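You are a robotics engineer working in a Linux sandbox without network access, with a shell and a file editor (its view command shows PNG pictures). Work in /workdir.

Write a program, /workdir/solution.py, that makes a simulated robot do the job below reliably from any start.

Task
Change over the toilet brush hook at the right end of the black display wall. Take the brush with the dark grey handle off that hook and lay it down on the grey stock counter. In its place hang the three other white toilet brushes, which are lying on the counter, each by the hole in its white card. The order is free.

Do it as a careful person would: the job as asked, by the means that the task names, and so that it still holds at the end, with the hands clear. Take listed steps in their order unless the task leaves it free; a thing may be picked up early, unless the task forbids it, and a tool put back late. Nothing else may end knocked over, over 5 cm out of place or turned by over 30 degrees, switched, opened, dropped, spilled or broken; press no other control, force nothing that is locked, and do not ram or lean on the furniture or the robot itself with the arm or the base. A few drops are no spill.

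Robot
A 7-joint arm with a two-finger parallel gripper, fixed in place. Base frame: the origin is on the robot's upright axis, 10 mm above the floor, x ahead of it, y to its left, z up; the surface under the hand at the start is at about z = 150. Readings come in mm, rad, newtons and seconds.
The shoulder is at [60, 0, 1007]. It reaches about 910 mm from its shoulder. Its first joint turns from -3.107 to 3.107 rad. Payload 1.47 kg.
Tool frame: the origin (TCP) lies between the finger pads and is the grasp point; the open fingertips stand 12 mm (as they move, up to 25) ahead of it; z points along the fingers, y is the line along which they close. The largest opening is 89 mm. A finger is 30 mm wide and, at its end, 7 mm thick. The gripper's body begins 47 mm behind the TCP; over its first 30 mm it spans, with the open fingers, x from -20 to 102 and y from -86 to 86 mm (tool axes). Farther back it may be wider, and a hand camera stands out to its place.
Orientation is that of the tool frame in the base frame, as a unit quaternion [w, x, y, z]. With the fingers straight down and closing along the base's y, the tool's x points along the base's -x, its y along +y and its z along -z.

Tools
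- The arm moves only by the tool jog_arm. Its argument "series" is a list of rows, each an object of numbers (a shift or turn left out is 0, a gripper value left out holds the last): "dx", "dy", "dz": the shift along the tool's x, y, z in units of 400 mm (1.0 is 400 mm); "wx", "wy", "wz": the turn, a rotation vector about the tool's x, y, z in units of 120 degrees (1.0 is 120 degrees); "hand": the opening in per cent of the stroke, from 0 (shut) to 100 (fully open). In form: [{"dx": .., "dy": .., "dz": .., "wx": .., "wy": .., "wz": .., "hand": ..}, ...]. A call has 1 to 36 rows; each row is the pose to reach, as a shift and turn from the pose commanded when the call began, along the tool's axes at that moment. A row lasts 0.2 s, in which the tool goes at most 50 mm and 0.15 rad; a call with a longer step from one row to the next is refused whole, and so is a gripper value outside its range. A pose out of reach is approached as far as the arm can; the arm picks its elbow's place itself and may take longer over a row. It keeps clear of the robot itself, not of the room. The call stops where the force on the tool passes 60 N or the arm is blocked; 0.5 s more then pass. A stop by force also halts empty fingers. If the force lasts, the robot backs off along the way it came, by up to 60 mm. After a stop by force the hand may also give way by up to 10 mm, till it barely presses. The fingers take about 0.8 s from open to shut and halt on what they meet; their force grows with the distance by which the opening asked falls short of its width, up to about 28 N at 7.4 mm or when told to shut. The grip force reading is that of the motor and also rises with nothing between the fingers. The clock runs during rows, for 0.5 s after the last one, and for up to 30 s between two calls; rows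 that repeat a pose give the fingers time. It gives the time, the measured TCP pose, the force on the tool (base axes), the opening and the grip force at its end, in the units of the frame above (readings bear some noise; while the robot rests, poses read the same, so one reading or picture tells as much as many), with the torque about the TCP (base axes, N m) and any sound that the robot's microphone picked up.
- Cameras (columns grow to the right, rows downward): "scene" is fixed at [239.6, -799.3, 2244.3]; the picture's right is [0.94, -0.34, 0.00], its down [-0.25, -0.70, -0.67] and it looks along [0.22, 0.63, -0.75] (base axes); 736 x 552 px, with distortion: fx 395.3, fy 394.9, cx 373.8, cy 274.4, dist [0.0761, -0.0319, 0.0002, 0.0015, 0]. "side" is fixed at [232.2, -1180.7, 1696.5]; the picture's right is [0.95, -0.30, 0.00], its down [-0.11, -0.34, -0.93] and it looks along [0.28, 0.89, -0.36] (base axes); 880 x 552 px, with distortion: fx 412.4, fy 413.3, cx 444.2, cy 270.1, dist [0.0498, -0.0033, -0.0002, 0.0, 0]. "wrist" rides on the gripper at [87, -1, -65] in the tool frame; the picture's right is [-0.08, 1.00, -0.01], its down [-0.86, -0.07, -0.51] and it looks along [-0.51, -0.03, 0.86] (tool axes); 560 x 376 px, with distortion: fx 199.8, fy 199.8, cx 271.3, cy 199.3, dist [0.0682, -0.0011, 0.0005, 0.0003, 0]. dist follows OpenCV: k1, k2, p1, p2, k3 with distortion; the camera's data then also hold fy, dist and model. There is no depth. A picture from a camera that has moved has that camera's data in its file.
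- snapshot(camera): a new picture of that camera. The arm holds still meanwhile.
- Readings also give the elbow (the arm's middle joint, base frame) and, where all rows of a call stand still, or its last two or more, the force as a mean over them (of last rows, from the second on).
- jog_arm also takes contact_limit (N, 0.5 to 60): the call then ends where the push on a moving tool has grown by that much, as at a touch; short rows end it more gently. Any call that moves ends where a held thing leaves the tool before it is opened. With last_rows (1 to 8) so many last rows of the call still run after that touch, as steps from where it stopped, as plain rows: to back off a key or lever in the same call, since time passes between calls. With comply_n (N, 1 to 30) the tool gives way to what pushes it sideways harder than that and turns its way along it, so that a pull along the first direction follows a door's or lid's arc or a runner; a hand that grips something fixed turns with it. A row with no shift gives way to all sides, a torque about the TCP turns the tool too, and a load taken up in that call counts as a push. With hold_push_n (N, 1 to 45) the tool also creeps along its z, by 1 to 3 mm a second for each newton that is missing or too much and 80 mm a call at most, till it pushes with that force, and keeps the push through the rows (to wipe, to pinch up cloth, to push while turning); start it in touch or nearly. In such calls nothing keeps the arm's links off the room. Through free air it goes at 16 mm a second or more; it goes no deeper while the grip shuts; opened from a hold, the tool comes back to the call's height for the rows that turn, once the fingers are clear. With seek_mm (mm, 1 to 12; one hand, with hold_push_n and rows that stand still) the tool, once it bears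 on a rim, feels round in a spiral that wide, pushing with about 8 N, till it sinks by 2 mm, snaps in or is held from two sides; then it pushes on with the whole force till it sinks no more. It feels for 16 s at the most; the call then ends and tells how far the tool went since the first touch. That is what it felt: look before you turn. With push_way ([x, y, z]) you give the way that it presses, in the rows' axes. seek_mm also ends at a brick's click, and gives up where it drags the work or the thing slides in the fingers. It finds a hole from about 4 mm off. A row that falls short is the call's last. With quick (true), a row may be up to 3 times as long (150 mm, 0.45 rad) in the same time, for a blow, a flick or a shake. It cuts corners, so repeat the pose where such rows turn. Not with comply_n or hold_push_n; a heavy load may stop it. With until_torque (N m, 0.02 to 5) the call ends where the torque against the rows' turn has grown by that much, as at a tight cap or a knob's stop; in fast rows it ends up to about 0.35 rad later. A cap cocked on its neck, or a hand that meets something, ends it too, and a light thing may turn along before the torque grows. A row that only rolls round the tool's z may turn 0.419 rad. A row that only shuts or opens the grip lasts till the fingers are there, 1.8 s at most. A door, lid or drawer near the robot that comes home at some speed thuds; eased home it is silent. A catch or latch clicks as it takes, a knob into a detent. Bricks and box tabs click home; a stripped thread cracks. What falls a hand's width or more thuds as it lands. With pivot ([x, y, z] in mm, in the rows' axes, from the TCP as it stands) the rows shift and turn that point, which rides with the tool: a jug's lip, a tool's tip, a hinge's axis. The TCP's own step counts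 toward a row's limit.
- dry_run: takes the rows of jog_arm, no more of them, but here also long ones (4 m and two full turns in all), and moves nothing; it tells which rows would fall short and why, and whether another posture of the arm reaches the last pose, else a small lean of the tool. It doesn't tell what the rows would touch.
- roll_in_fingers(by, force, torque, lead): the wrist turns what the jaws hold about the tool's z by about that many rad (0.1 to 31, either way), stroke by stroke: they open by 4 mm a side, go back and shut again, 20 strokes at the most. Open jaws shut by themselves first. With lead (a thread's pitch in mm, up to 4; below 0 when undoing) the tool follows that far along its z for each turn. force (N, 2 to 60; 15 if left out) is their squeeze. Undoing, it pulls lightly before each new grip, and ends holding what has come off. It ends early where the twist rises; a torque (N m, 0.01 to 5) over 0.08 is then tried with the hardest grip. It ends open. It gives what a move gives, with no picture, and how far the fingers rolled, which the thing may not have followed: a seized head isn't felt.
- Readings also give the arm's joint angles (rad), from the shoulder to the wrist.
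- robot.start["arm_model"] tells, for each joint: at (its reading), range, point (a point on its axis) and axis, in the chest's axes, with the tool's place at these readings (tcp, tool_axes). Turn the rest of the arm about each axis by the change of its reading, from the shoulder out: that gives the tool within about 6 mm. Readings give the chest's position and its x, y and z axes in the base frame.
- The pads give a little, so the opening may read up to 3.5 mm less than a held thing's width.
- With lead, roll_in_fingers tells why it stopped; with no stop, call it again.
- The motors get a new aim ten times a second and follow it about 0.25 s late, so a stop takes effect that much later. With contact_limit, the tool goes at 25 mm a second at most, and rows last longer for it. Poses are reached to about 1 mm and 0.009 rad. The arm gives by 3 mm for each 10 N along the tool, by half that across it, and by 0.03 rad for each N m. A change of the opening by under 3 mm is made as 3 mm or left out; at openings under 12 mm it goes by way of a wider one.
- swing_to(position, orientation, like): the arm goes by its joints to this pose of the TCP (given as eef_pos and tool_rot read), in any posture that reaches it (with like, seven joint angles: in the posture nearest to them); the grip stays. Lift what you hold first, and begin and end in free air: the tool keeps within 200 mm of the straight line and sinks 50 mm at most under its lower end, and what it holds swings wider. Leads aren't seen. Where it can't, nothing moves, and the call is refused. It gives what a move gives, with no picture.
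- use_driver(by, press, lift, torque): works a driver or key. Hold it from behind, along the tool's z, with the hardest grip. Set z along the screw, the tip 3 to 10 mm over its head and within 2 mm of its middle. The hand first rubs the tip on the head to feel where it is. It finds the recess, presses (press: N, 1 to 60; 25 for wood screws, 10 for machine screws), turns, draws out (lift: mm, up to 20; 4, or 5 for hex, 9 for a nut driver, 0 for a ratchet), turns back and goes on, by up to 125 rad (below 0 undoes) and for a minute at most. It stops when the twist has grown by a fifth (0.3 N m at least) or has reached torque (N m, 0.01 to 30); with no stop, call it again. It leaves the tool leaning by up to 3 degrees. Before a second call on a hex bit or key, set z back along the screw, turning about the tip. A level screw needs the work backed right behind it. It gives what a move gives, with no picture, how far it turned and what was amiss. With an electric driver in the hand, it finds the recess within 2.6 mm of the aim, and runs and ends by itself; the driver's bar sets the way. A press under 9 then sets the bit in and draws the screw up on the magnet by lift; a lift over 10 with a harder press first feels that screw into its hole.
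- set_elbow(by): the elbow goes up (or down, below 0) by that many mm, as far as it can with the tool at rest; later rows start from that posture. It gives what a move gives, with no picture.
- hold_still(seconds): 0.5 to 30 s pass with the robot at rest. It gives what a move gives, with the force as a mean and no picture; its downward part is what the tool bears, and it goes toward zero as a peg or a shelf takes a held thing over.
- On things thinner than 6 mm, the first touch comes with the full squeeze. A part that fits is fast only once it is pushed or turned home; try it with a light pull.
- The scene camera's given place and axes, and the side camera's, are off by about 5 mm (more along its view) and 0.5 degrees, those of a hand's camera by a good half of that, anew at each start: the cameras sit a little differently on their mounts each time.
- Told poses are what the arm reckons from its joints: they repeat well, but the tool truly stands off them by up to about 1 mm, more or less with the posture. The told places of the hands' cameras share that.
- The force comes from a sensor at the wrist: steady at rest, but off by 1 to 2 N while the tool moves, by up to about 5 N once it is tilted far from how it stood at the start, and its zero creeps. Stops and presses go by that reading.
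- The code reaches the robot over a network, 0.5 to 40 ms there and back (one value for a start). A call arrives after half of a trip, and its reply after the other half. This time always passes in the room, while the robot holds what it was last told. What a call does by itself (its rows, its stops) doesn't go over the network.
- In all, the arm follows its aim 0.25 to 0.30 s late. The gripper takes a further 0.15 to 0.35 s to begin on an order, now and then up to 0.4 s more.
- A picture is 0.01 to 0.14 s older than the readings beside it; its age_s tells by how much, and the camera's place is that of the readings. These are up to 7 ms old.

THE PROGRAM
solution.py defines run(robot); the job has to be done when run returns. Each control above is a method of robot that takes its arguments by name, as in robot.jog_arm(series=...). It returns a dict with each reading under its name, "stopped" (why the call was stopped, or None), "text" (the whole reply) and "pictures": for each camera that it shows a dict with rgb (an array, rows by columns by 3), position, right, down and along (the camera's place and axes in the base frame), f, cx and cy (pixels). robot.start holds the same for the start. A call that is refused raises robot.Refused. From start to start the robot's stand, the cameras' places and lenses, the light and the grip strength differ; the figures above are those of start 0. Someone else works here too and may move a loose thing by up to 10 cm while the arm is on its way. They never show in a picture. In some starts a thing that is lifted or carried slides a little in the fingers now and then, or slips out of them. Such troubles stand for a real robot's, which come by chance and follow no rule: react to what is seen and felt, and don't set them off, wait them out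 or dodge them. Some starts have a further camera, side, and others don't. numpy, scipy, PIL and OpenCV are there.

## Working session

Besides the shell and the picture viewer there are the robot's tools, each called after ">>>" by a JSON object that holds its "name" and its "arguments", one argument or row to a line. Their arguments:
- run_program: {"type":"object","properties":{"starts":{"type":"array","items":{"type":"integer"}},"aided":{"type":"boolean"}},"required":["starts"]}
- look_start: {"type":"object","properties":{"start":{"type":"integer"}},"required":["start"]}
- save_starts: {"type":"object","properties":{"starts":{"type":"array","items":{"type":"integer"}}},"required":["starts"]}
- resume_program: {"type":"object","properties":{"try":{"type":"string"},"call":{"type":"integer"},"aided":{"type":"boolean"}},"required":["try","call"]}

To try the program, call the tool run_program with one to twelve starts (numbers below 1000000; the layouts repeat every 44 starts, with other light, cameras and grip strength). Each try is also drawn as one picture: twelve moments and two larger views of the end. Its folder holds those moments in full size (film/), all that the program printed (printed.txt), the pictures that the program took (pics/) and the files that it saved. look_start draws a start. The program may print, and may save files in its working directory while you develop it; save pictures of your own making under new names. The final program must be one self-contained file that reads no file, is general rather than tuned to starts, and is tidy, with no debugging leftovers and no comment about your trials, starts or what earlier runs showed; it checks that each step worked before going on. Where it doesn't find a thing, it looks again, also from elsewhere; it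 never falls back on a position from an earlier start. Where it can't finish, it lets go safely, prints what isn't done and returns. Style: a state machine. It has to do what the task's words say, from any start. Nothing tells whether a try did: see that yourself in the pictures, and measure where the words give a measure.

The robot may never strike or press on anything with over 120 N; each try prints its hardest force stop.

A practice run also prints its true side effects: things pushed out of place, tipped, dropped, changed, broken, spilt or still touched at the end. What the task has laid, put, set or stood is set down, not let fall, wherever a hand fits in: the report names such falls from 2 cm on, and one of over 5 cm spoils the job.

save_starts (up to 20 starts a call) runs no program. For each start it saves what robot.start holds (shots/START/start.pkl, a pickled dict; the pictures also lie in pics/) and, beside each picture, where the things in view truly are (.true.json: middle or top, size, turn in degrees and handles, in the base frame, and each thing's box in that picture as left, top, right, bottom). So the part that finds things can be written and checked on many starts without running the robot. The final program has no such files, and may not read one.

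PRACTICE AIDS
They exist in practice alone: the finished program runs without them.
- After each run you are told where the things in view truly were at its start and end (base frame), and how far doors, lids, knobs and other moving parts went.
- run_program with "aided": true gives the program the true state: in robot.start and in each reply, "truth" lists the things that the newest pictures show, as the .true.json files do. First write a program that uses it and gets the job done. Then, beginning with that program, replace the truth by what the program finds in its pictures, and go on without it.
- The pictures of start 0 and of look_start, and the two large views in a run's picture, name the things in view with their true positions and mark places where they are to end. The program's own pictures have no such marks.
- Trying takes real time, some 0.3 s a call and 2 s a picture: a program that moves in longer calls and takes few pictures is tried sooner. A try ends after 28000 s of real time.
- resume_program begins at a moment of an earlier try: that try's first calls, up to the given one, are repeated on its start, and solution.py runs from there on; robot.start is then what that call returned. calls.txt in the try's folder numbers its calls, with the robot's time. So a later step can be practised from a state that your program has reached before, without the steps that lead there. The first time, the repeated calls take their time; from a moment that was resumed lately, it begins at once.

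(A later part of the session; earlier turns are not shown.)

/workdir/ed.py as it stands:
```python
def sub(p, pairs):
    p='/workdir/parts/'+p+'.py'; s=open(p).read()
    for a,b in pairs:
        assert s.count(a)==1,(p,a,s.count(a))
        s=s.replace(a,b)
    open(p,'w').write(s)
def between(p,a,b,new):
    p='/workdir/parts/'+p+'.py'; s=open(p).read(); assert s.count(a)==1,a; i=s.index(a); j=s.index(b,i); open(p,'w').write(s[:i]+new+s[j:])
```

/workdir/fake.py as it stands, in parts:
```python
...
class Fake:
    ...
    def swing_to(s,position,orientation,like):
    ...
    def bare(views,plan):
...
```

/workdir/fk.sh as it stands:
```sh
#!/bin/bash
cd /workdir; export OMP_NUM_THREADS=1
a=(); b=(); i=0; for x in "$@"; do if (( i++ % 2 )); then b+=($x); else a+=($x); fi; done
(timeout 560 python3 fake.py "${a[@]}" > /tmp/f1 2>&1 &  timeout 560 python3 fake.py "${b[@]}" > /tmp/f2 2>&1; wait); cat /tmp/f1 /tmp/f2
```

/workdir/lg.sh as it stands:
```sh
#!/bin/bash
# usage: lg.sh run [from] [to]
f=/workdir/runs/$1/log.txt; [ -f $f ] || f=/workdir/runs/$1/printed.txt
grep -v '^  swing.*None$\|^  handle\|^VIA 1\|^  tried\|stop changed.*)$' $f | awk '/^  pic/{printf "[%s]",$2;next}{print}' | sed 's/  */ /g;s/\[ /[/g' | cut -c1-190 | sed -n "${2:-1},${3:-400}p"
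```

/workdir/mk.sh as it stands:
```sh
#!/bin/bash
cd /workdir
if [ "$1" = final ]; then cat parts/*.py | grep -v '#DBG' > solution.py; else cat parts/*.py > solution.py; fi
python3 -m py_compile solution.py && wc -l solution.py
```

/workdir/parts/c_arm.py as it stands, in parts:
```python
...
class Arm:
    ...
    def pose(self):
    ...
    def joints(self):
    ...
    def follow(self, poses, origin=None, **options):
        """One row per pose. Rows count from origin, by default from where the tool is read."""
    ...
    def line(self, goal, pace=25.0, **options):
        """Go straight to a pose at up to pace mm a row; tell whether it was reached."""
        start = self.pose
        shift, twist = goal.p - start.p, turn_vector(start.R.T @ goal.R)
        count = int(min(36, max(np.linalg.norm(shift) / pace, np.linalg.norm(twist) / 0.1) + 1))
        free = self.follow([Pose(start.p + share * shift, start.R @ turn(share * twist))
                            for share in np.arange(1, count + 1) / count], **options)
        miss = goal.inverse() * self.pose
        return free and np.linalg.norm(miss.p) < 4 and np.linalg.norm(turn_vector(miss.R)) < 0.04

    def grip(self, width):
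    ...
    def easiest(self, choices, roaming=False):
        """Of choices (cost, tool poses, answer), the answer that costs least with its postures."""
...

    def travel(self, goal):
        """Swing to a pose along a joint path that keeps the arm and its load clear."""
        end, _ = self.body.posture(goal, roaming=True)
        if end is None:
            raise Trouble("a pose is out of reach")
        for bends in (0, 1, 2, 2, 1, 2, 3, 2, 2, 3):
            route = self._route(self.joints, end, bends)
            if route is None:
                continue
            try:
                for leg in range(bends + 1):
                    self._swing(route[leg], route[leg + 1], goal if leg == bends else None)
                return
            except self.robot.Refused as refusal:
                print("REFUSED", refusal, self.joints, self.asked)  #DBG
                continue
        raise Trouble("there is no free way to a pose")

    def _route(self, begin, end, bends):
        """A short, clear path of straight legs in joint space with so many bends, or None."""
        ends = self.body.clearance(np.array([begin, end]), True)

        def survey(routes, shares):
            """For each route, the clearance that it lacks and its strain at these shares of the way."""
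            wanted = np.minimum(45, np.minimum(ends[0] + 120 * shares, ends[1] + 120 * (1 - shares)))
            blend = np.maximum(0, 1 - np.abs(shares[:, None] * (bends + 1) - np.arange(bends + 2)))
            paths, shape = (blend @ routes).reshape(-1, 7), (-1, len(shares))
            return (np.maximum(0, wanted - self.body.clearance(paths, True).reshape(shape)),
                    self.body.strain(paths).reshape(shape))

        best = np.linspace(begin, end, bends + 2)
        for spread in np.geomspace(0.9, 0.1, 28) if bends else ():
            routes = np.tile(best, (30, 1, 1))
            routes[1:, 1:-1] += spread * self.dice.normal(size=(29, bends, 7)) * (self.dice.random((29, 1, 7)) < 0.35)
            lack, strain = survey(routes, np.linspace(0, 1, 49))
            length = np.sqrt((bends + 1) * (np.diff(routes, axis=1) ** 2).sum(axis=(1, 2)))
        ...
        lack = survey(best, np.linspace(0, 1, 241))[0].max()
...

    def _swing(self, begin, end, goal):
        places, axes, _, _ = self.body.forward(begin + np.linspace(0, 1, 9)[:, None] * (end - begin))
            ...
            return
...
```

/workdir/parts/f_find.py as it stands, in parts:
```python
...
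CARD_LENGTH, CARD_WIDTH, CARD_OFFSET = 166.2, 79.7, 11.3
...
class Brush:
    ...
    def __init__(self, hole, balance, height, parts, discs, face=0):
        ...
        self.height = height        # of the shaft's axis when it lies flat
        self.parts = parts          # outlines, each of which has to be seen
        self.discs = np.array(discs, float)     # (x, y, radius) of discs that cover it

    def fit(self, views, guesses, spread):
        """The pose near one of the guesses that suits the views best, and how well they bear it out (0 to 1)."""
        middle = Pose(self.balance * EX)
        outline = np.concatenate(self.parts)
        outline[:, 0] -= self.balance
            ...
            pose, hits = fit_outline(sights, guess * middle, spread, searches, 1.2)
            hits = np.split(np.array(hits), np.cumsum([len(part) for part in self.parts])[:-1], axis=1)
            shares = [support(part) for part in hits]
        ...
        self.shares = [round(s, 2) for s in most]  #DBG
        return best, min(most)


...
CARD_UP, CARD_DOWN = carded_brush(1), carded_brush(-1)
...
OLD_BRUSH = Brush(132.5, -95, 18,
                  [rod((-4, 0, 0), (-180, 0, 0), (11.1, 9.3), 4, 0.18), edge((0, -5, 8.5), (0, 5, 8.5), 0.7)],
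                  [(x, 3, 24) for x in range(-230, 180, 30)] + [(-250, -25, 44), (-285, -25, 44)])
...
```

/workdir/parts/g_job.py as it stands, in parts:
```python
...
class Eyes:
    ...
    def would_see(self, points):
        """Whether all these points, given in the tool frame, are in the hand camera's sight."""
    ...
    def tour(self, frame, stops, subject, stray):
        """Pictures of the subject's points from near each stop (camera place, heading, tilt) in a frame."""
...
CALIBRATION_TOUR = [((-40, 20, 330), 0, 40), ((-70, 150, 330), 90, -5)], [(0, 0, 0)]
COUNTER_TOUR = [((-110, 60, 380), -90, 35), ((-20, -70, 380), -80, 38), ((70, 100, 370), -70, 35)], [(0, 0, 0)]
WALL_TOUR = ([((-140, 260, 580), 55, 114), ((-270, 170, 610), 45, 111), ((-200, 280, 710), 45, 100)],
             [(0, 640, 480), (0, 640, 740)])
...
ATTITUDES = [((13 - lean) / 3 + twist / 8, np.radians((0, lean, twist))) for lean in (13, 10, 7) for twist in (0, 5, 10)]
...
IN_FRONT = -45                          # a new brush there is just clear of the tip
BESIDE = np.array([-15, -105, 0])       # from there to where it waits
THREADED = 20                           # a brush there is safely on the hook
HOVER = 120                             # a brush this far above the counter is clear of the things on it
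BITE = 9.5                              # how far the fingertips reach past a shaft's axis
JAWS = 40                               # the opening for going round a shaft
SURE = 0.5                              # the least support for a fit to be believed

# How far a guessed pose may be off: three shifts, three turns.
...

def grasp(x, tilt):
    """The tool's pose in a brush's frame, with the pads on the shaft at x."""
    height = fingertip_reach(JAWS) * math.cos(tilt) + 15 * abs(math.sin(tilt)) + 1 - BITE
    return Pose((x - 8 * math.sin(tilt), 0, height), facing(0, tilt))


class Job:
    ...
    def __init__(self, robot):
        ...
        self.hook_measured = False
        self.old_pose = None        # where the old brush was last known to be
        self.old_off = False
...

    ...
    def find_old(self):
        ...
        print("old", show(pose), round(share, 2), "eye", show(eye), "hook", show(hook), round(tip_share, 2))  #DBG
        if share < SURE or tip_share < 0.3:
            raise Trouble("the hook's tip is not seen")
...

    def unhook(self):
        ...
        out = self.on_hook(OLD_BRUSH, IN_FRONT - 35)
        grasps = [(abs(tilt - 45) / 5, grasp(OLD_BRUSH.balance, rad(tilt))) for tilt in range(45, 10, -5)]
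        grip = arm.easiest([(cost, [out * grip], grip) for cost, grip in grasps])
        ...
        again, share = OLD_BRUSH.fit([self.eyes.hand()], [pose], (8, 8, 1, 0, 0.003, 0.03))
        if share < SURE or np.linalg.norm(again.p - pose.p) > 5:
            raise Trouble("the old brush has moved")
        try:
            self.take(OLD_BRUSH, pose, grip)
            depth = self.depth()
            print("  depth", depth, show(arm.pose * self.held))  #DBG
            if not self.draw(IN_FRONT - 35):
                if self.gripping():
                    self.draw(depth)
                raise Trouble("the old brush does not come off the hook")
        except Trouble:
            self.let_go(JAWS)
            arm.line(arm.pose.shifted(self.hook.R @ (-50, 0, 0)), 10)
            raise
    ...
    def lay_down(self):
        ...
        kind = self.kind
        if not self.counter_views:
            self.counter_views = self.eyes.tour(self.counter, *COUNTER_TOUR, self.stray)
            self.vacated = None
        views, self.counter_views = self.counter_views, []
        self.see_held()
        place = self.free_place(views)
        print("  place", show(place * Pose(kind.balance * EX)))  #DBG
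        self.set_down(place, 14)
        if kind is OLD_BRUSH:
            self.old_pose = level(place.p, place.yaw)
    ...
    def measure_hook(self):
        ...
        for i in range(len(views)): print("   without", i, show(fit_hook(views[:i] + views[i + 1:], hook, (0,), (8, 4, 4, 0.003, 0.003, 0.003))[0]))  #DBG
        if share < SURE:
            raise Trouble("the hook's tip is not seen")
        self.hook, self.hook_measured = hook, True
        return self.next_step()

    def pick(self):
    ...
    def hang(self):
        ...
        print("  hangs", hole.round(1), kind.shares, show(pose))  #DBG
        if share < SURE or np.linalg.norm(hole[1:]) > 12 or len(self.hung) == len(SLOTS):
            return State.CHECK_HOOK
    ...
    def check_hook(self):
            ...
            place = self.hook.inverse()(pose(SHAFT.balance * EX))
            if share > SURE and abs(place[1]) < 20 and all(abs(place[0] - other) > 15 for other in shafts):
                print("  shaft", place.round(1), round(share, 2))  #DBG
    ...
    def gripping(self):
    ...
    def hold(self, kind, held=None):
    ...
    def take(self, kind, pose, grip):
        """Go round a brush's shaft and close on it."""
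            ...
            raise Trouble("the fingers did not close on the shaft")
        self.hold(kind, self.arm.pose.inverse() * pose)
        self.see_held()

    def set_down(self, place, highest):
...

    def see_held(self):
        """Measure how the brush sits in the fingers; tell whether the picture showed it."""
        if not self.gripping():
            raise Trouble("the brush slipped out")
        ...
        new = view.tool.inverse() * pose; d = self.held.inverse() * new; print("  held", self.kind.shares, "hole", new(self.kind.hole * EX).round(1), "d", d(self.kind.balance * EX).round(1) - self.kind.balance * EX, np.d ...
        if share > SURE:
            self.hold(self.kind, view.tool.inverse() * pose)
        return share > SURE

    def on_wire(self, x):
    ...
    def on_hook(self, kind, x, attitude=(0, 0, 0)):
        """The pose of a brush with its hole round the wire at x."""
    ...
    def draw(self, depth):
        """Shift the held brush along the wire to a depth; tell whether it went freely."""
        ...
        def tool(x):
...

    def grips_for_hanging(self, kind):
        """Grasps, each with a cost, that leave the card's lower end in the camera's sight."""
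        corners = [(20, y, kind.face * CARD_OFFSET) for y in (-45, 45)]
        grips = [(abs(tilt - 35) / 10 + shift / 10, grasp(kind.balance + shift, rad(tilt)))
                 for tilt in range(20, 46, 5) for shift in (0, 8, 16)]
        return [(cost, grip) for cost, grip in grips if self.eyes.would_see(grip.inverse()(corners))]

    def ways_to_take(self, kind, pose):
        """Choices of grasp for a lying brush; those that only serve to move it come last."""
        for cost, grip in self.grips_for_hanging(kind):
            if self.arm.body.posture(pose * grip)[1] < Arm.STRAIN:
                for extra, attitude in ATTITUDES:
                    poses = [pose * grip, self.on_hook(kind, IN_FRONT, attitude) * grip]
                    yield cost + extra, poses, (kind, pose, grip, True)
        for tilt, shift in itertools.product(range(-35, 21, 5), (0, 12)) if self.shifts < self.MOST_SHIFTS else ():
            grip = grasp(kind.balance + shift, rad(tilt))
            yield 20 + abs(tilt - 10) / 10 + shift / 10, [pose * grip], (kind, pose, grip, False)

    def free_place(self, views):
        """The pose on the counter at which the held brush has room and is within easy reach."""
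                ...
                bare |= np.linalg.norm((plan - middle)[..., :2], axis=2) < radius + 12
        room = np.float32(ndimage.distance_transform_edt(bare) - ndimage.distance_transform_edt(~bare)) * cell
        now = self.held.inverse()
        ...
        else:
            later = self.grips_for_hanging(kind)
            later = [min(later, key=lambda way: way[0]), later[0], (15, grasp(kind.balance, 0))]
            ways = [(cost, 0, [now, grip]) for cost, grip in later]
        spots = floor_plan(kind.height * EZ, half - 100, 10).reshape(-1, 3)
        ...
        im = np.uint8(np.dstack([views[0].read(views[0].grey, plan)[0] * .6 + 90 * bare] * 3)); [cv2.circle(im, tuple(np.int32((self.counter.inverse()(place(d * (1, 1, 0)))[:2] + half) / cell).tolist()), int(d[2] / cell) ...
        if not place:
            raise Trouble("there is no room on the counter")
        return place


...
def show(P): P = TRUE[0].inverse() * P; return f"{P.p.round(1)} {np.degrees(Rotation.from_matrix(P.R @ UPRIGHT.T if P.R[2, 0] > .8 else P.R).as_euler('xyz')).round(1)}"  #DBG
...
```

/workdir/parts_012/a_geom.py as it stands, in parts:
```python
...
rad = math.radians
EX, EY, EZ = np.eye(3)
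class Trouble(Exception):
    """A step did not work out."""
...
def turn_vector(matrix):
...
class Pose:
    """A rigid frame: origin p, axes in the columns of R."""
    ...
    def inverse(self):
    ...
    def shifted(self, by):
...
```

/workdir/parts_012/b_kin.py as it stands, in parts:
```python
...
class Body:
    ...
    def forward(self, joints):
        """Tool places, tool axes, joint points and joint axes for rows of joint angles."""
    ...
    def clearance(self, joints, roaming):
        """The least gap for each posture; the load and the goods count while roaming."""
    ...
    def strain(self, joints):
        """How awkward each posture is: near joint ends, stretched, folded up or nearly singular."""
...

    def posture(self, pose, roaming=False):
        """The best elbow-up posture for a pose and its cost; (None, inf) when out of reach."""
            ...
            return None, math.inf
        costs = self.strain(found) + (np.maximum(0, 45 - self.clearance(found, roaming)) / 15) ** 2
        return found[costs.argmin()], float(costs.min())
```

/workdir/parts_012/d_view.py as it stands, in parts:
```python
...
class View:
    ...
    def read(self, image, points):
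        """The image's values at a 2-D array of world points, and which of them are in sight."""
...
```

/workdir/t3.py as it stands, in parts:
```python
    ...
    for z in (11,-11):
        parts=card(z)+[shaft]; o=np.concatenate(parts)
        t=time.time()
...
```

View /workdir/v/a.png

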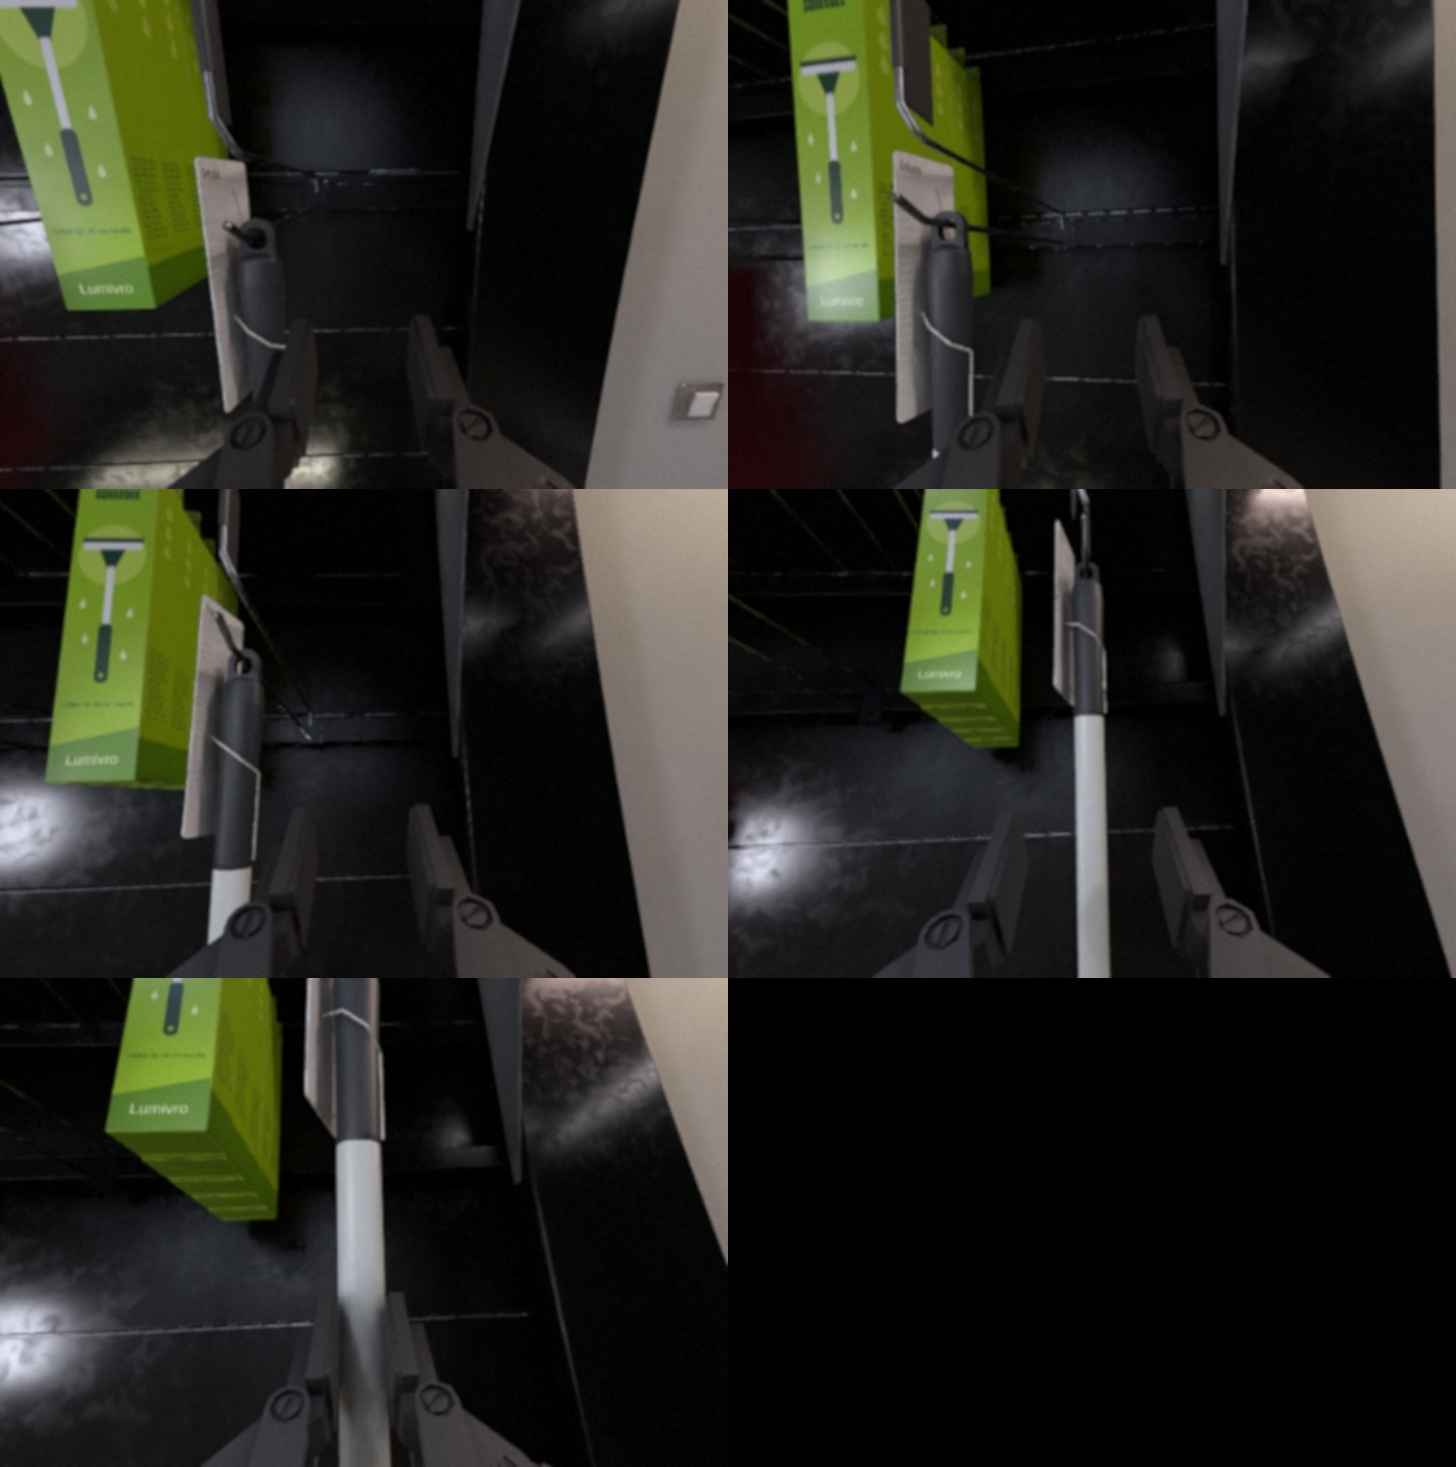

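```bash
cd /workdir && ls runs; for r in runs/013* runs/012*; do echo $r $(grep -c '^  swing' $r/printed.txt) $(grep -c REFUSED $r/printed.txt); grep -B0 '^  swing\|^==' $r/printed.txt | awk '/^==/{s=$2;next} $7>0.25{print "   ",s,$0}' | cut -c1-110; done; cat ex5.py; head -c 2500 runs/01[45]*/printed.txt | cut -c1-200 | head -50
```

```text
004_start3
005_start0
006_start28
007_start28
008_start28
009_start28
010_start28
011_start28
012_start28
013_start16
013_start21
013_start24
013_start6
014_start16
015_start28
runs/013_start16 81 0
    LAY_DOWN   swing 1.1 s dq 1.92 qerr 1.85 perr [ 42.3 430.5 245.1] the held thing left the tool; the comman
runs/013_start21 102 3
    FIND_OLD   swing 1.8 s dq 1.39 qerr 1.01 perr [-0.5  0.1 -0.4] None
    LAY_DOWN   swing 1.5 s dq 0.95 qerr 0.56 perr [-0.   0.1 -0.6] None
    LAY_DOWN   swing 2.7 s dq 0.92 qerr 0.62 perr [ 0.  -0.7  0.1] None
    MEASURE_HOOK   swing 5.5 s dq 1.85 qerr 4.84 perr [ 0.2 -0.1  0.5] None
    MEASURE_HOOK   swing 2.2 s dq 1.13 qerr 0.95 perr [ 0.5 -0.  -0.1] None
    PICK   swing 2.5 s dq 2.03 qerr 0.56 perr [-0.  0. -0.] None
    HANG   swing 1.9 s dq 0.61 qerr 0.65 perr [ 1.  -0.2  0. ] None
    PICK   swing 1.6 s dq 1.34 qerr 0.82 perr [0.1 0.7 0.1] None
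    LAY_DOWN   swing 2.4 s dq 1.81 qerr 0.61 perr [ 0.5  0.2 -0.8] None
    LAY_DOWN   swing 2.3 s dq 1.03 qerr 0.64 perr [-0.4 -1.   0.5] None
runs/013_start24 94 2
    HANG   swing 1.5 s dq 0.29 qerr 0.4 perr [-0.5  0.2 -0.1] None
    HANG   swing 1.4 s dq 0.36 qerr 0.42 perr [-0.2 -0.8 -0.2] None
runs/013_start6 108 1
    FIND_OLD   swing 1.5 s dq 1.11 qerr 0.74 perr [-0.3 -0.3 -0.3] None
    FIND_OLD   swing 3.7 s dq 0.43 qerr 1.07 perr [ 0.2  0.5 -0.5] None
runs/012_start28 58 3
    FIND_OLD   swing 3.8 s dq 1.56 qerr 2.03 perr [ 0.1 -0.6  0.1] None
def run(robot):
    np.set_printoptions(precision=2, suppress=True, linewidth=200)
    a=Arm(robot); b=a.body
    def go(q,tag=""):
        q=np.array(q,float); p,R,_,_=b.forward(q); x,y,z,w=Rotation.from_matrix(R[0]).as_quat().tolist()
        try:
            a.reading=robot.swing_to(position=p[0].tolist(),orientation=[w,x,y,z],like=q.tolist())
            print(tag,q,"cl",b.clearance(q[None],False).round(),"err",a.joints-q if np.abs(a.joints-q).max()>.1 else np.abs(a.joints-q).max().round(2)); return True
        except robot.Refused as e: print(tag,q,"cl",b.clearance(q[None],False).round(),e); return False
    B=np.array([-1.23,-0.13,-0.08,1.96,2.,2.02,-1.37]); T=np.array([-1.67,-0.8,0,2.29,2.07,2.38,-1.15])
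    go([-0.8,0,0,1.6,0,1.4,-1.4]); go([-1,0,0,1.8,1,1.7,-1.4]); go(B)
    print(a.reading["text"][:300])
    for j,d in ((0,0),(0,-.5),(0,.3),(1,.2),(3,-.25),(4,-.4),(5,-.4),(6,.8),(2,.3),(2,-.3)):
        q=T.copy(); q[j]+=d
        if go(q,f"j{j}"): go(B," back") or go((B+a.joints)/2) and go(B)
    # room check: fingers 6 mm into the counter
    go([-1,0,0,1.8,1,1.7,-1.4]); go([-0.9,0.2,0,1.4,0,1.4,-1.4])
    for z in (1000,935,917):
        P=Pose((400,-490,z),facing(0,0)); go(b.posture(P)[0],f"z{z}"); print(a.reading["force"],a.reading["stopped"])
==> runs/014_start16/printed.txt <==
{'force': [9.0, 11.6, 20.5], 'ft_torque': [-0.61, -0.27, 0.36], 'grip_width': 23.7, 'gripper_force': 28.0, 'stopped': None, 'eef_pos': [460.7, 103.0, 1438.0], 'time': 57.8}
{'force': [8.8, 11.7, 20.5], 'ft_torque': [-0.53, -0.32, 0.34], 'grip_width': 22.7, 'gripper_force': 28.1, 'stopped': None}
{'force': [8.5, 11.7, 20.3], 'ft_torque': [-0.52, -0.28, 0.35], 'grip_width': 22.7, 'gripper_force': 28.1, 'stopped': None}
{'force': [8.6, 11.7, 20.5], 'ft_torque': [-0.51, -0.28, 0.35], 'grip_width': 22.7, 'gripper_force': 28.0, 'stopped': None}

==> runs/015_start28/printed.txt <==
 [-0.8  0.   0.   1.6  0.   1.4 -1.4] cl [100.] err [ 0.17  0.   -0.17 -0.    0.    0.    0.  ]
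 [-1.   0.   0.   1.8  1.   1.7 -1.4] cl [100.] err [ 0.28  0.   -0.28 -0.    0.    0.    0.  ]
 [-1.23 -0.13 -0.08  1.96  2.    2.02 -1.37] cl [91.] err [ 0.12 -0.   -0.11 -0.   -0.02 -0.02 -0.  ]
time: 6.8
eef_pos: [371.5, -283.8, 1406.0]
tool_rot: [-0.374, 0.502, 0.095, 0.774]
force: [-0.2, 0.1, 0.1]
ft_torque: [-0.03, 0.05, -0.29]
grip_width: 88.8
gripper_force: 0.0
joint angles: [-1.114, -0.134, -0.188, 1.958, 1.983, 2.005, -1.372]
elbow: [55.9, -15.0, 1304.1]
chest position: [-0.1, 0.0, 
j0 [-1.67 -0.8   0.    2.29  2.07  2.38 -1.15] cl [51.] err 0.05
 back [-1.23 -0.13 -0.08  1.96  2.    2.02 -1.37] cl [91.] err 0.05
j0 [-2.17 -0.8   0.    2.29  2.07  2.38 -1.15] cl [70.] err [ 0.11 -0.   -0.05 -0.01 -0.07 -0.07 -0.04]
 back [-1.23 -0.13 -0.08  1.96  2.    2.02 -1.37] cl [91.] err 0.04
j0 [-1.37 -0.8   0.    2.29  2.07  2.38 -1.15] cl [-1.] it found no way there; nothing moved
j1 [-1.67 -0.6   0.    2.29  2.07  2.38 -1.15] cl [53.] err 0.07
 back [-1.23 -0.13 -0.08  1.96  2.    2.02 -1.37] cl [91.] err 0.03
j3 [-1.67 -0.8   0.    2.04  2.07  2.38 -1.15] cl [51.] err 0.01
 back [-1.23 -0.13 -0.08  1.96  2.    2.02 -1.37] cl [91.] err 0.04
j4 [-1.67 -0.8   0.    2.29  1.67  2.38 -1.15] cl [51.] it found no way there; nothing moved
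j5 [-1.67 -0.8   0.    2.29  2.07  1.98 -1.15] cl [51.] err 0.09
 back [-1.23 -0.13 -0.08  1.96  2.    2.02 -1.37] cl [91.] err 0.03
j6 [-1.67 -0.8   0.    2.29  2.07  2.38 -0.35] cl [51.] err 0.08
 back [-1.23 -0.13 -0.08  1.96  2.    2.02 -1.37] cl [91.] err 0.02
j2 [-1.67 -0.8   0.3   2.29  2.07  2.38 -1.15] cl [67.] err [ 0.1   0.02 -0.05 -0.   -0.07 -0.06 -0.04]
 back [-1.23 -0.13 -0.08  1.96  2.    2.02 -1.37] cl [91.] err 0.04
j2 [-1.67 -0.8  -0.3   2.29  2.07  2.38 -1.15] cl [28.] err 0.09
 back [-1.23 -0.13 -0.08  1.96  2.    2.02 -1.37] cl [91.] err 0.03
 [-1.   0.   0.   1.8  1.   1.7 -1.4] cl [100.] err 0.04
 [-0.9  0.2  0.   1.4  0.   1.4 -1.4] cl [100.] err 0.01
z1000 [-0.96  0.43  0.    1.38  0.    1.33 -0.96] cl [100.] err 0.0
[-0.3, 0.0, -0.5] None
z935 [-0.96  0.45  0.    1.53  0.    1.16 -0.96] cl [100.] err 0.01
[0.3, 0.0, 0.5] None
z917 [-0.96  0.47  0.    1.56  0.    1.12 -0.96] cl [100.] err 0.01
[-1.4, 1.6, 8.6] None
```

```bash
cd /workdir && cp -r parts parts_013 && python3 - <<'E'
from ed import *
# --- travel by rows, swing as a fallback
between('c_arm','    def travel(self, goal):','    def _route(','''    def travel(self, goal):
        """Go to a pose along a path that keeps the arm and its load clear."""
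        end, _ = self.body.posture(goal, roaming=True)
        if end is None:
            raise Trouble("a pose is out of reach")
        for move in (self._glide, self._swing, self._swing, self._glide, self._swing):
            routes = (self._route(self.joints, end, bends) for bends in (0, 1, 2, 2, 1, 2, 3, 2, 3))
            route = next((route for route in routes if route is not None), None)
            if route is None:
                break
            try:
                t0 = self.reading["time"]  #DBG
                arrived = all(move(begin, bend) for begin, bend in zip(route, route[1:]))
                print("  go", move.__name__, arrived, round(self.reading["time"] - t0), "s want", end.round(1), "err", (self.joints - end).round(1), "cost", self.body.cost(np.array([end, self.joints]), True).round(1), self.reading["stopped"] or "")  #DBG
                if arrived and self.body.cost(self.joints[None], True)[0] < cost + 2 * self.STRAIN:
                    return
            except self.robot.Refused as refusal:
                print("REFUSED", refusal, self.joints, end)  #DBG
                continue
        raise Trouble("there is no free way to a pose")

'''.replace('end, _ =','end, cost ='))
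s=open('parts/c_arm.py').read(); i=s.index('    def _swing(self')
s=s[:i]+'''    def _glide(self, begin, end):
        """Lead the tool along a leg by rows, which leaves the elbow to the arm; tell whether it arrived."""
        places, axes, _, _ = self.body.forward(np.linspace(begin, end, 400))
        lengths = np.linalg.norm(np.diff(places, axis=0), axis=1)
        angles = np.linalg.norm(turn_vector(axes[1:] @ axes[:-1].transpose(0, 2, 1)), axis=1)
        rows = np.cumsum(np.maximum(np.maximum(lengths / 40, angles / 0.12), np.abs(end - begin).max() / 80))
        picked = 1 + np.searchsorted(rows, np.linspace(0, rows[-1], int(rows[-1]) + 2)[1:])
        poses = [Pose(places[i], axes[i]) for i in picked]
        for part in (poses[first:first + 36] for first in range(0, len(poses), 36)):
            self.follow(part)
            self._require_free()
            if not self.at(part[-1], 3):
                return False
        return True

    def _swing(self, begin, end):
        """Go along a leg by the joints; tell whether the arm came into the posture meant."""
        places, axes, _, _ = self.body.forward(np.linspace(begin, end, 9))
        bulge = np.linalg.norm(places - np.linspace(places[0], places[-1], 9), axis=1).max()
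        if bulge > 110 or places[:, 2].min() < min(places[0, 2], places[-1, 2]) - 30:
            return self._swing(begin, (begin + end) / 2) and self._swing((begin + end) / 2, end)
        x, y, z, w = Rotation.from_matrix(axes[-1]).as_quat().tolist()
        self.reading = self.robot.swing_to(position=places[-1].tolist(), orientation=[w, x, y, z], like=end.tolist())
        self._require_free()
        return np.abs(self.joints - end).max() < 0.7

    def _require_free(self):
        if self.reading["stopped"]:
            raise Trouble(f"a move was stopped: {self.reading['stopped']}")
'''
open('parts/c_arm.py','w').write(s)
sub('c_arm',[('''        miss = goal.inverse() * self.pose
        return free and np.linalg.norm(miss.p) < 4 and np.linalg.norm(turn_vector(miss.R)) < 0.04
''','''        return free and self.at(goal)

    def at(self, goal, slack=1):
        miss = goal.inverse() * self.pose
        return np.linalg.norm(miss.p) < 4 * slack and np.linalg.norm(turn_vector(miss.R)) < 0.04 * slack
''')])
sub('b_kin',[('''        costs = self.strain(found) + (np.maximum(0, 45 - self.clearance(found, roaming)) / 15) ** 2
''','''        costs = self.cost(found, roaming)
'''),('''    def posture(self''','''    def cost(self, joints, roaming):
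        return self.strain(joints) + (np.maximum(0, 45 - self.clearance(joints, roaming)) / 15) ** 2

    def posture(self''')])
# --- fit: only parts in sight count
between('f_find','        middle = Pose(self.balance * EX)','        outline = np.concatenate(self.parts)','''        parts = [part for part in self.parts
                 if sum(view.read(view.grey, guesses[0]([part[:, :3]]))[1].sum() for view in views) >= 12]
        if not parts:
            return guesses[0], 0.0
        middle = Pose(self.balance * EX)
''')
sub('f_find',[('np.concatenate(self.parts)','np.concatenate(parts)'),('for part in self.parts])[:-1]','for part in parts])[:-1]'),
('return best, min(most)','return best, (min(most) + np.mean(most)) / 2'),("# outlines, each of which has to be seen","# outlines, each of which has to fit where it is in sight")])
sub('g_job',[
('((-110, 60, 380), -90, 35)','((-110, 20, 380), -90, 25)'),
('''BITE = 9.5                              # how far the fingertips reach past a shaft's axis
''',''),
('''def grasp(x, tilt):
    """The tool's pose in a brush's frame, with the pads on the shaft at x."""''','''def grasp(x, tilt, bite=9.5):
    """The tool's pose in a brush's frame: the pads on the shaft at x, the fingertips bite past its axis."""'''),
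('+ 1 - BITE','+ 1 - bite'),
('grasp(OLD_BRUSH.balance, rad(tilt)))','grasp(OLD_BRUSH.balance, rad(tilt), 13))'),
('''SURE = 0.5                              # the least support for a fit to be believed
''','''LIKELY = 0.5                            # the least support for a fit where a thing is expected
SURE = 0.72                             # and where it is searched for
'''),
('''            self.take(OLD_BRUSH, pose, grip)
            depth = self.depth()
            print("  depth", depth, show(arm.pose * self.held))  #DBG
            if not self.draw(IN_FRONT - 35):
                if self.gripping():
                    self.draw(depth)
                raise Trouble("the old brush does not come off the hook")
''','''            self.take(OLD_BRUSH, pose, grip)
            arm.line(arm.pose.shifted(EYE_PLAY * EZ), 1)
            depth, before = self.depth(), self.fit_held()[0](OLD_BRUSH.hole * EX)
            print("  depth", depth, show(arm.pose * self.held))  #DBG
            if not self.draw(IN_FRONT + 5) or np.linalg.norm(self.fit_held()[0](OLD_BRUSH.hole * EX) - before) > 16:
                if self.gripping():
                    self.draw(depth)
                raise Trouble("the old brush does not come off the hook")
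            self.draw(IN_FRONT - 35)
'''),
('''THREADED = 20 ''','''EYE_PLAY = 4                            # this lift puts the wire in the middle of the old brush's eye
THREADED = 20 '''),
('''        self.hold(kind, self.arm.pose.inverse() * pose)
        self.see_held()
''','''        self.hold(kind, self.arm.pose.inverse() * pose)
'''),
('''    def see_held(self):
        """Measure how the brush sits in the fingers; tell whether the picture showed it."""
''','''    def fit_held(self):
        """How a new picture shows the brush to sit in the fingers, and how well."""
'''),
('''        if share > SURE:
            self.hold(self.kind, view.tool.inverse() * pose)
        return share > SURE
''','''        return view.tool.inverse() * pose, share

    def see_held(self):
        """Note how the brush sits in the fingers now; tell whether the picture showed it."""
        held, share = self.fit_held()
        if share > LIKELY:
            self.hold(self.kind, held)
        return share > LIKELY
'''),
('if share < SURE or tip_share','if share < LIKELY or tip_share'),
('''        if share < SURE or np.linalg.norm(again.p - pose.p) > 5:
            raise''','''        if share < LIKELY or np.linalg.norm(again.p - pose.p) > 5:
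            raise'''),
('''        if share < SURE:
            raise Trouble("the hook's''','''        if share < LIKELY:
            raise Trouble("the hook's'''),
('''            if share < SURE or np.linalg.norm(again.p''','''            if share < LIKELY or np.linalg.norm(again.p'''),
('if share < SURE or np.linalg.norm(hole[1:])','if share < LIKELY or np.linalg.norm(hole[1:])'),
('if share > SURE and abs(place[1])','if share > LIKELY and abs(place[1])'),
('''        self.hook, self.hook_measured = hook, True
''','''        self.hook, self.hook_measured = hook, True
        self.grips = self.grips or {kind: self.grips_for_hanging(kind) for kind in (CARD_UP, CARD_DOWN)}
'''),
('''        self.old_pose = None ''','''        self.grips = {}             # for each kind of new brush, the (cost, grasp) that reach the hook
        self.old_pose = None '''),
('''            later = self.grips_for_hanging(kind)
            later = [min(later, key=lambda way: way[0]), later[0], (15, grasp(kind.balance, 0))]
''','''            later = sorted(self.grips[kind], key=lambda way: way[0])[:1] + self.grips[kind][:1]
            later += [(15, grasp(kind.balance, rad(10))), (18, grasp(kind.balance, rad(-10)))]
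'''),
('''        room = np.float32(''','''        bare[:, int((half + COUNTER_BACK) / cell):] = False
        room = np.float32('''),
('''JAWS = 40 ''','''COUNTER_BACK = 295                      # nothing is laid farther from the brushes' middle towards the wall
JAWS = 40 '''),
('''        if not self.counter_views:
            self.counter_views = self.eyes.tour(self.counter, *COUNTER_TOUR, self.stray)
            self.vacated = None
        views, self.counter_views = self.counter_views, []
        self.see_held()
        place = self.free_place(views)
''','''        if not self.counter_views:
            self.counter_views = self.eyes.tour(self.counter, *COUNTER_TOUR, self.stray)
            self.vacated = None
        views, self.counter_views = self.counter_views, []
        self.see_held()
        place = self.free_place(views) or self.free_place(views + self.eyes.tour(self.counter, *WIDE_TOUR, self.stray))
        if not place:
            raise Trouble("there is no room on the counter")
'''),
('''        if not place:
            raise Trouble("there is no room on the counter")
        return place
''','''        return place
'''),
('''WALL_TOUR = (''','''WIDE_TOUR = [((80, -60, 400), -70, 30), ((-20, 190, 380), -80, 35), ((-150, -120, 400), -90, 35)], [(0, 0, 0)]
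WALL_TOUR = ('''),
('''    np.set_printoptions(precision=2''','''    import builtins; log = open("log.txt", "w"); globals()["print"] = lambda *a: (builtins.print(*a, file=log, flush=True), len(a) == 1 and ": " in a[0] and builtins.print(a[0][:110]))  #DBG
    np.set_printoptions(precision=2'''),
])
between('g_job','    def grips_for_hanging(self, kind):','        for tilt, shift in itertools.product(range(-35','''    def grips_for_hanging(self, kind):
        """Grasps, each with a cost, that reach the hook and leave the card's lower end in the camera's sight."""
        corners = [(20, y, kind.face * CARD_OFFSET) for y in (-45, 45)]
        grips = []
        for tilt, shift in itertools.product(range(20, 46, 5), (0, 8, 16)):
            grip, cost = grasp(kind.balance + shift, rad(tilt)), abs(tilt - 35) / 10 + shift / 10
            if self.eyes.would_see(grip.inverse()(corners)):
                fronts = [(extra, self.on_hook(kind, IN_FRONT, attitude) * grip) for extra, attitude in ATTITUDES]
                best = self.arm.easiest([(extra, [front], (extra, front)) for extra, front in fronts])
                if best:
                    grips.append((cost + best[0] + self.arm.body.posture(best[1])[1], grip))
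        return grips

    def ways_to_take(self, kind, pose):
        """Choices of grasp for a lying brush; those that only serve to move it come last."""
        for cost, grip in self.grips[kind]:
            yield cost, [pose * grip], (kind, pose, grip, True)
''')
E
./mk.sh && sed -i 's/\^  swing.\*None\$/^  go _glide True/' lg.sh && ./fk.sh 6 16
```

```text
1365 solution.py
#6 hung 3 swing 999 jog -1 strain 4.4 calls 144 pics 71 path 0 vias 14 cpu 33 45 T 25 T 5 Fa 45 T ['  7. 10.', '  7. 10.', '  7. 10.']
#16 hung 3 swing 58 jog 23 strain 10.3 calls 163 pics 78 path 7 vias 11 cpu 22 35 T 10 F 35 T -25  35 T []
     !jog unreachable SURVEY
     !jog unreachable MEASURE_HOOK
```

```bash
cd /workdir && python3 - <<'E'
from ed import *
sub('g_job',[('''COUNTER_BACK = 295                      # nothing is laid farther from the brushes' middle towards the wall
''',''),
('''        bare[:, int((half + COUNTER_BACK) / cell):] = False
''','''        wall = np.flatnonzero(bare.mean(axis=0) > 0.05).max(initial=0)
        bare[:, max(0, wall - int(40 / cell)):] = False
''')])
E
./mk.sh
```

```text
1365 solution.py
```

>>> {"name": "run_program", "arguments": {
  "starts": [21,6,16,24],
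  "aided": true
}}

```text
start 21: the program ran to its end; ended at 441 s after 209 calls; force stops 0; side effects: none; picture: runs/016_start21/film.png
truly, at the start (base frame, mm): rim brush middle [418.0, 219.0, 1463.0], turned -93.0 degrees; orange-handled curved toilet brush middle [376.0, -487.0, 930.0], turned 87.0 degrees; brush hook top [527.0, 230.0, 1667.0], turned -93.0 degrees; orange-handled curved toilet brush middle [451.0, -320.0, 929.0], turned 87.0 degrees; brown-handled curved toilet brush middle [321.0, -392.0, 928.0], turned -93.0 degrees
truly, at the end (base frame, mm): rim brush middle [366.0, -675.0, 932.0], turned -93.0 degrees; orange-handled curved toilet brush middle [424.0, 233.0, 1448.0], turned -93.0 degrees; brush hook top [527.0, 230.0, 1667.0], turned -93.0 degrees; orange-handled curved toilet brush middle [477.0, 235.0, 1448.0], turned 87.0 degrees; brown-handled curved toilet brush middle [522.0, 232.0, 1447.0], turned 87.0 degrees; light switch rocker middle [707.0, -530.0, 1250.0], turned to 7.0 degrees (shut -7.0, open 7.0)
truly, parts that move: light switch rocker turns from -7 (shut) to 7 (open) degrees: 7 at the start, 7 to 7 on the way, 7 at the end; top stock counter drawer slides from 0 (shut) to 475 (open) mm: 0 at the start, 0 to 0 on the way, 0 at the end; brush ticket holder turns from 0 (shut) to 80 (open) degrees: 0 at the start, 0 to 0 on the way, 0 at the end; squeegee ticket holder turns from 0 (shut) to 120 (open) degrees: 0 at the start, 0 to 0 on the way, 0 at the end; second squeegee ticket holder turns from 0 (shut) to 120 (open) degrees: 0 at the start, 0 to 0 on the way, 0 at the end; mop ticket holder turns from 0 (shut) to 120 (open) degrees: 0 at the start, 0 to 0 on the way, 0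 at the end; second stock counter drawer slides from 0 (shut) to 475 (open) mm: 0 at the start, 0 to 0 on the way, 0 at the end
Done: the hook is changed over.

start 6: the program ran to its end; ended at 485 s after 243 calls; force stops 0; side effects: none; picture: runs/016_start6/film.png
truly, at the start (base frame, mm): rim brush middle [162.0, 543.0, 1456.0], turned -41.0 degrees; stock counter worktop top [1024.0, -163.0, 910.0], turned -41.0 degrees; orange-handled curved toilet brush middle [679.0, 43.0, 923.0], turned 139.0 degrees; brush hook top [221.0, 636.0, 1659.0], turned -41.0 degrees; orange-handled curved toilet brush middle [609.0, 239.0, 921.0], turned 139.0 degrees; brown-handled curved toilet brush middle [623.0, 115.0, 921.0], turned -41.0 degrees
truly, at the end (base frame, mm): rim brush middle [830.0, -15.0, 925.0], turned -41.0 degrees; stock counter worktop top [1024.0, -163.0, 910.0], turned -41.0 degrees; orange-handled curved toilet brush middle [159.0, 560.0, 1440.0], turned -40.0 degrees; brush hook top [221.0, 636.0, 1659.0], turned -41.0 degrees; orange-handled curved toilet brush middle [217.0, 633.0, 1440.0], turned 139.0 degrees; brown-handled curved toilet brush middle [186.0, 599.0, 1440.0], turned 139.0 degrees; light switch rocker middle [932.0, 311.0, 1243.0], turned to 7.0 degrees (shut -7.0, open 7.0)
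truly, parts that move: light switch rocker turns from -7 (shut) to 7 (open) degrees: 7 at the start, 7 to 7 on the way, 7 at the end; top stock counter drawer slides from 0 (shut) to 475 (open) mm: 0 at the start, 0 to 0 on the way, 0 at the end; brush ticket holder turns from 0 (shut) to 80 (open) degrees: 0 at the start, 0 to 0 on the way, 0 at the end; squeegee ticket holder turns from 0 (shut) to 120 (open) degrees: 0 at the start, 0 to 0 on the way, 0 at the end; mop ticket holder turns from 0 (shut) to 120 (open) degrees: 0 at the start, 0 to 0 on the way, 0 at the end; second squeegee ticket holder turns from 0 (shut) to 120 (open) degrees: 0 at the start, 0 to 0 on the way, 0 at the end; second stock counter drawer slides from 0 (shut) to 475 (open) mm: 0 at the start, 0 to 0 on the way, 0 at the end; third stock counter drawer slides from 0 (shut) to 475 (open) mm: 0 at the start, 0 to 0 on the way, 0 at the end
Done: the hook is changed over.

start 16: the program ran to its end; ended at 465 s after 255 calls; force stops 0; side effects: none; picture: runs/016_start16/film.png
truly, at the start (base frame, mm): rim brush middle [603.0, 167.0, 1448.0], turned -95.0 degrees; stock counter worktop top [530.0, -944.0, 902.0], turned -95.0 degrees; orange-handled curved toilet brush middle [533.0, -537.0, 915.0], turned 85.0 degrees; brush hook top [713.0, 173.0, 1651.0], turned -95.0 degrees; orange-handled curved toilet brush middle [615.0, -373.0, 914.0], turned 84.0 degrees; brown-handled curved toilet brush middle [481.0, -440.0, 913.0], turned -95.0 degrees
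truly, at the end (base frame, mm): rim brush middle [536.0, -675.0, 917.0], turned -100.0 degrees; stock counter worktop top [530.0, -944.0, 902.0], turned -95.0 degrees; orange-handled curved toilet brush middle [614.0, 180.0, 1433.0], turned -95.0 degrees; brush hook top [713.0, 173.0, 1651.0], turned -95.0 degrees; orange-handled curved toilet brush middle [705.0, 177.0, 1433.0], turned 85.0 degrees; brown-handled curved toilet brush middle [660.0, 181.0, 1432.0], turned 85.0 degrees; light switch rocker middle [862.0, -594.0, 1235.0], turned to 7.0 degrees (shut -7.0, open 7.0)
truly, parts that move: light switch rocker turns from -7 (shut) to 7 (open) degrees: 7 at the start, 7 to 7 on the way, 7 at the end; top stock counter drawer slides from 0 (shut) to 475 (open) mm: 0 at the start, 0 to 0 on the way, 0 at the end; brush ticket holder turns from 0 (shut) to 80 (open) degrees: 0 at the start, 0 to 0 on the way, 0 at the end; squeegee ticket holder turns from 0 (shut) to 120 (open) degrees: 0 at the start, 0 to 0 on the way, 0 at the end; second squeegee ticket holder turns from 0 (shut) to 120 (open) degrees: 0 at the start, 0 to 0 on the way, 0 at the end; mop ticket holder turns from 0 (shut) to 120 (open) degrees: 0 at the start, 0 to 0 on the way, 0 at the end; second stock counter drawer slides from 0 (shut) to 475 (open) mm: 0 at the start, 0 to 0 on the way, 0 at the end
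Done: the hook is changed over.

start 24: the program ran to its end; ended at 466 s after 228 calls; force stops 0; side effects: none; picture: runs/016_start24/film.png
truly, at the start (base frame, mm): rim brush middle [460.0, 175.0, 1461.0], turned -93.0 degrees; stock counter worktop top [426.0, -938.0, 915.0], turned -93.0 degrees; orange-handled curved toilet brush middle [414.0, -531.0, 928.0], turned 87.0 degrees; brush hook top [570.0, 185.0, 1664.0], turned -93.0 degrees; orange-handled curved toilet brush middle [491.0, -365.0, 926.0], turned 86.0 degrees; brown-handled curved toilet brush middle [360.0, -436.0, 926.0], turned -93.0 degrees
truly, at the end (base frame, mm): rim brush middle [426.0, -655.0, 930.0], turned -88.0 degrees; stock counter worktop top [426.0, -938.0, 915.0], turned -93.0 degrees; orange-handled curved toilet brush middle [462.0, 188.0, 1445.0], turned -93.0 degrees; brush hook top [570.0, 185.0, 1664.0], turned -93.0 degrees; orange-handled curved toilet brush middle [554.0, 188.0, 1445.0], turned 88.0 degrees; brown-handled curved toilet brush middle [509.0, 191.0, 1445.0], turned 87.0 degrees; light switch rocker middle [745.0, -576.0, 1247.0], turned to 7.0 degrees (shut -7.0, open 7.0)
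truly, parts that move: top stock counter drawer slides from 0 (shut) to 475 (open) mm: 0 at the start, 0 to 0 on the way, 0 at the end; light switch rocker turns from -7 (shut) to 7 (open) degrees: 7 at the start, 7 to 7 on the way, 7 at the end; brush ticket holder turns from 0 (shut) to 80 (open) degrees: 0 at the start, 0 to 0 on the way, 0 at the end; squeegee ticket holder turns from 0 (shut) to 120 (open) degrees: 0 at the start, 0 to 0 on the way, 0 at the end; second squeegee ticket holder turns from 0 (shut) to 120 (open) degrees: 0 at the start, 0 to 0 on the way, 0 at the end; mop ticket holder turns from 0 (shut) to 120 (open) degrees: 0 at the start, 0 to 0 on the way, 0 at the end; second stock counter drawer slides from 0 (shut) to 475 (open) mm: 0 at the start, 0 to 0 on the way, 0 at the end; third stock counter drawer slides from 0 (shut) to 475 (open) mm: 0 at the start, 0 to 0 on the way, 0 at the end
Done: the hook is changed over.
```

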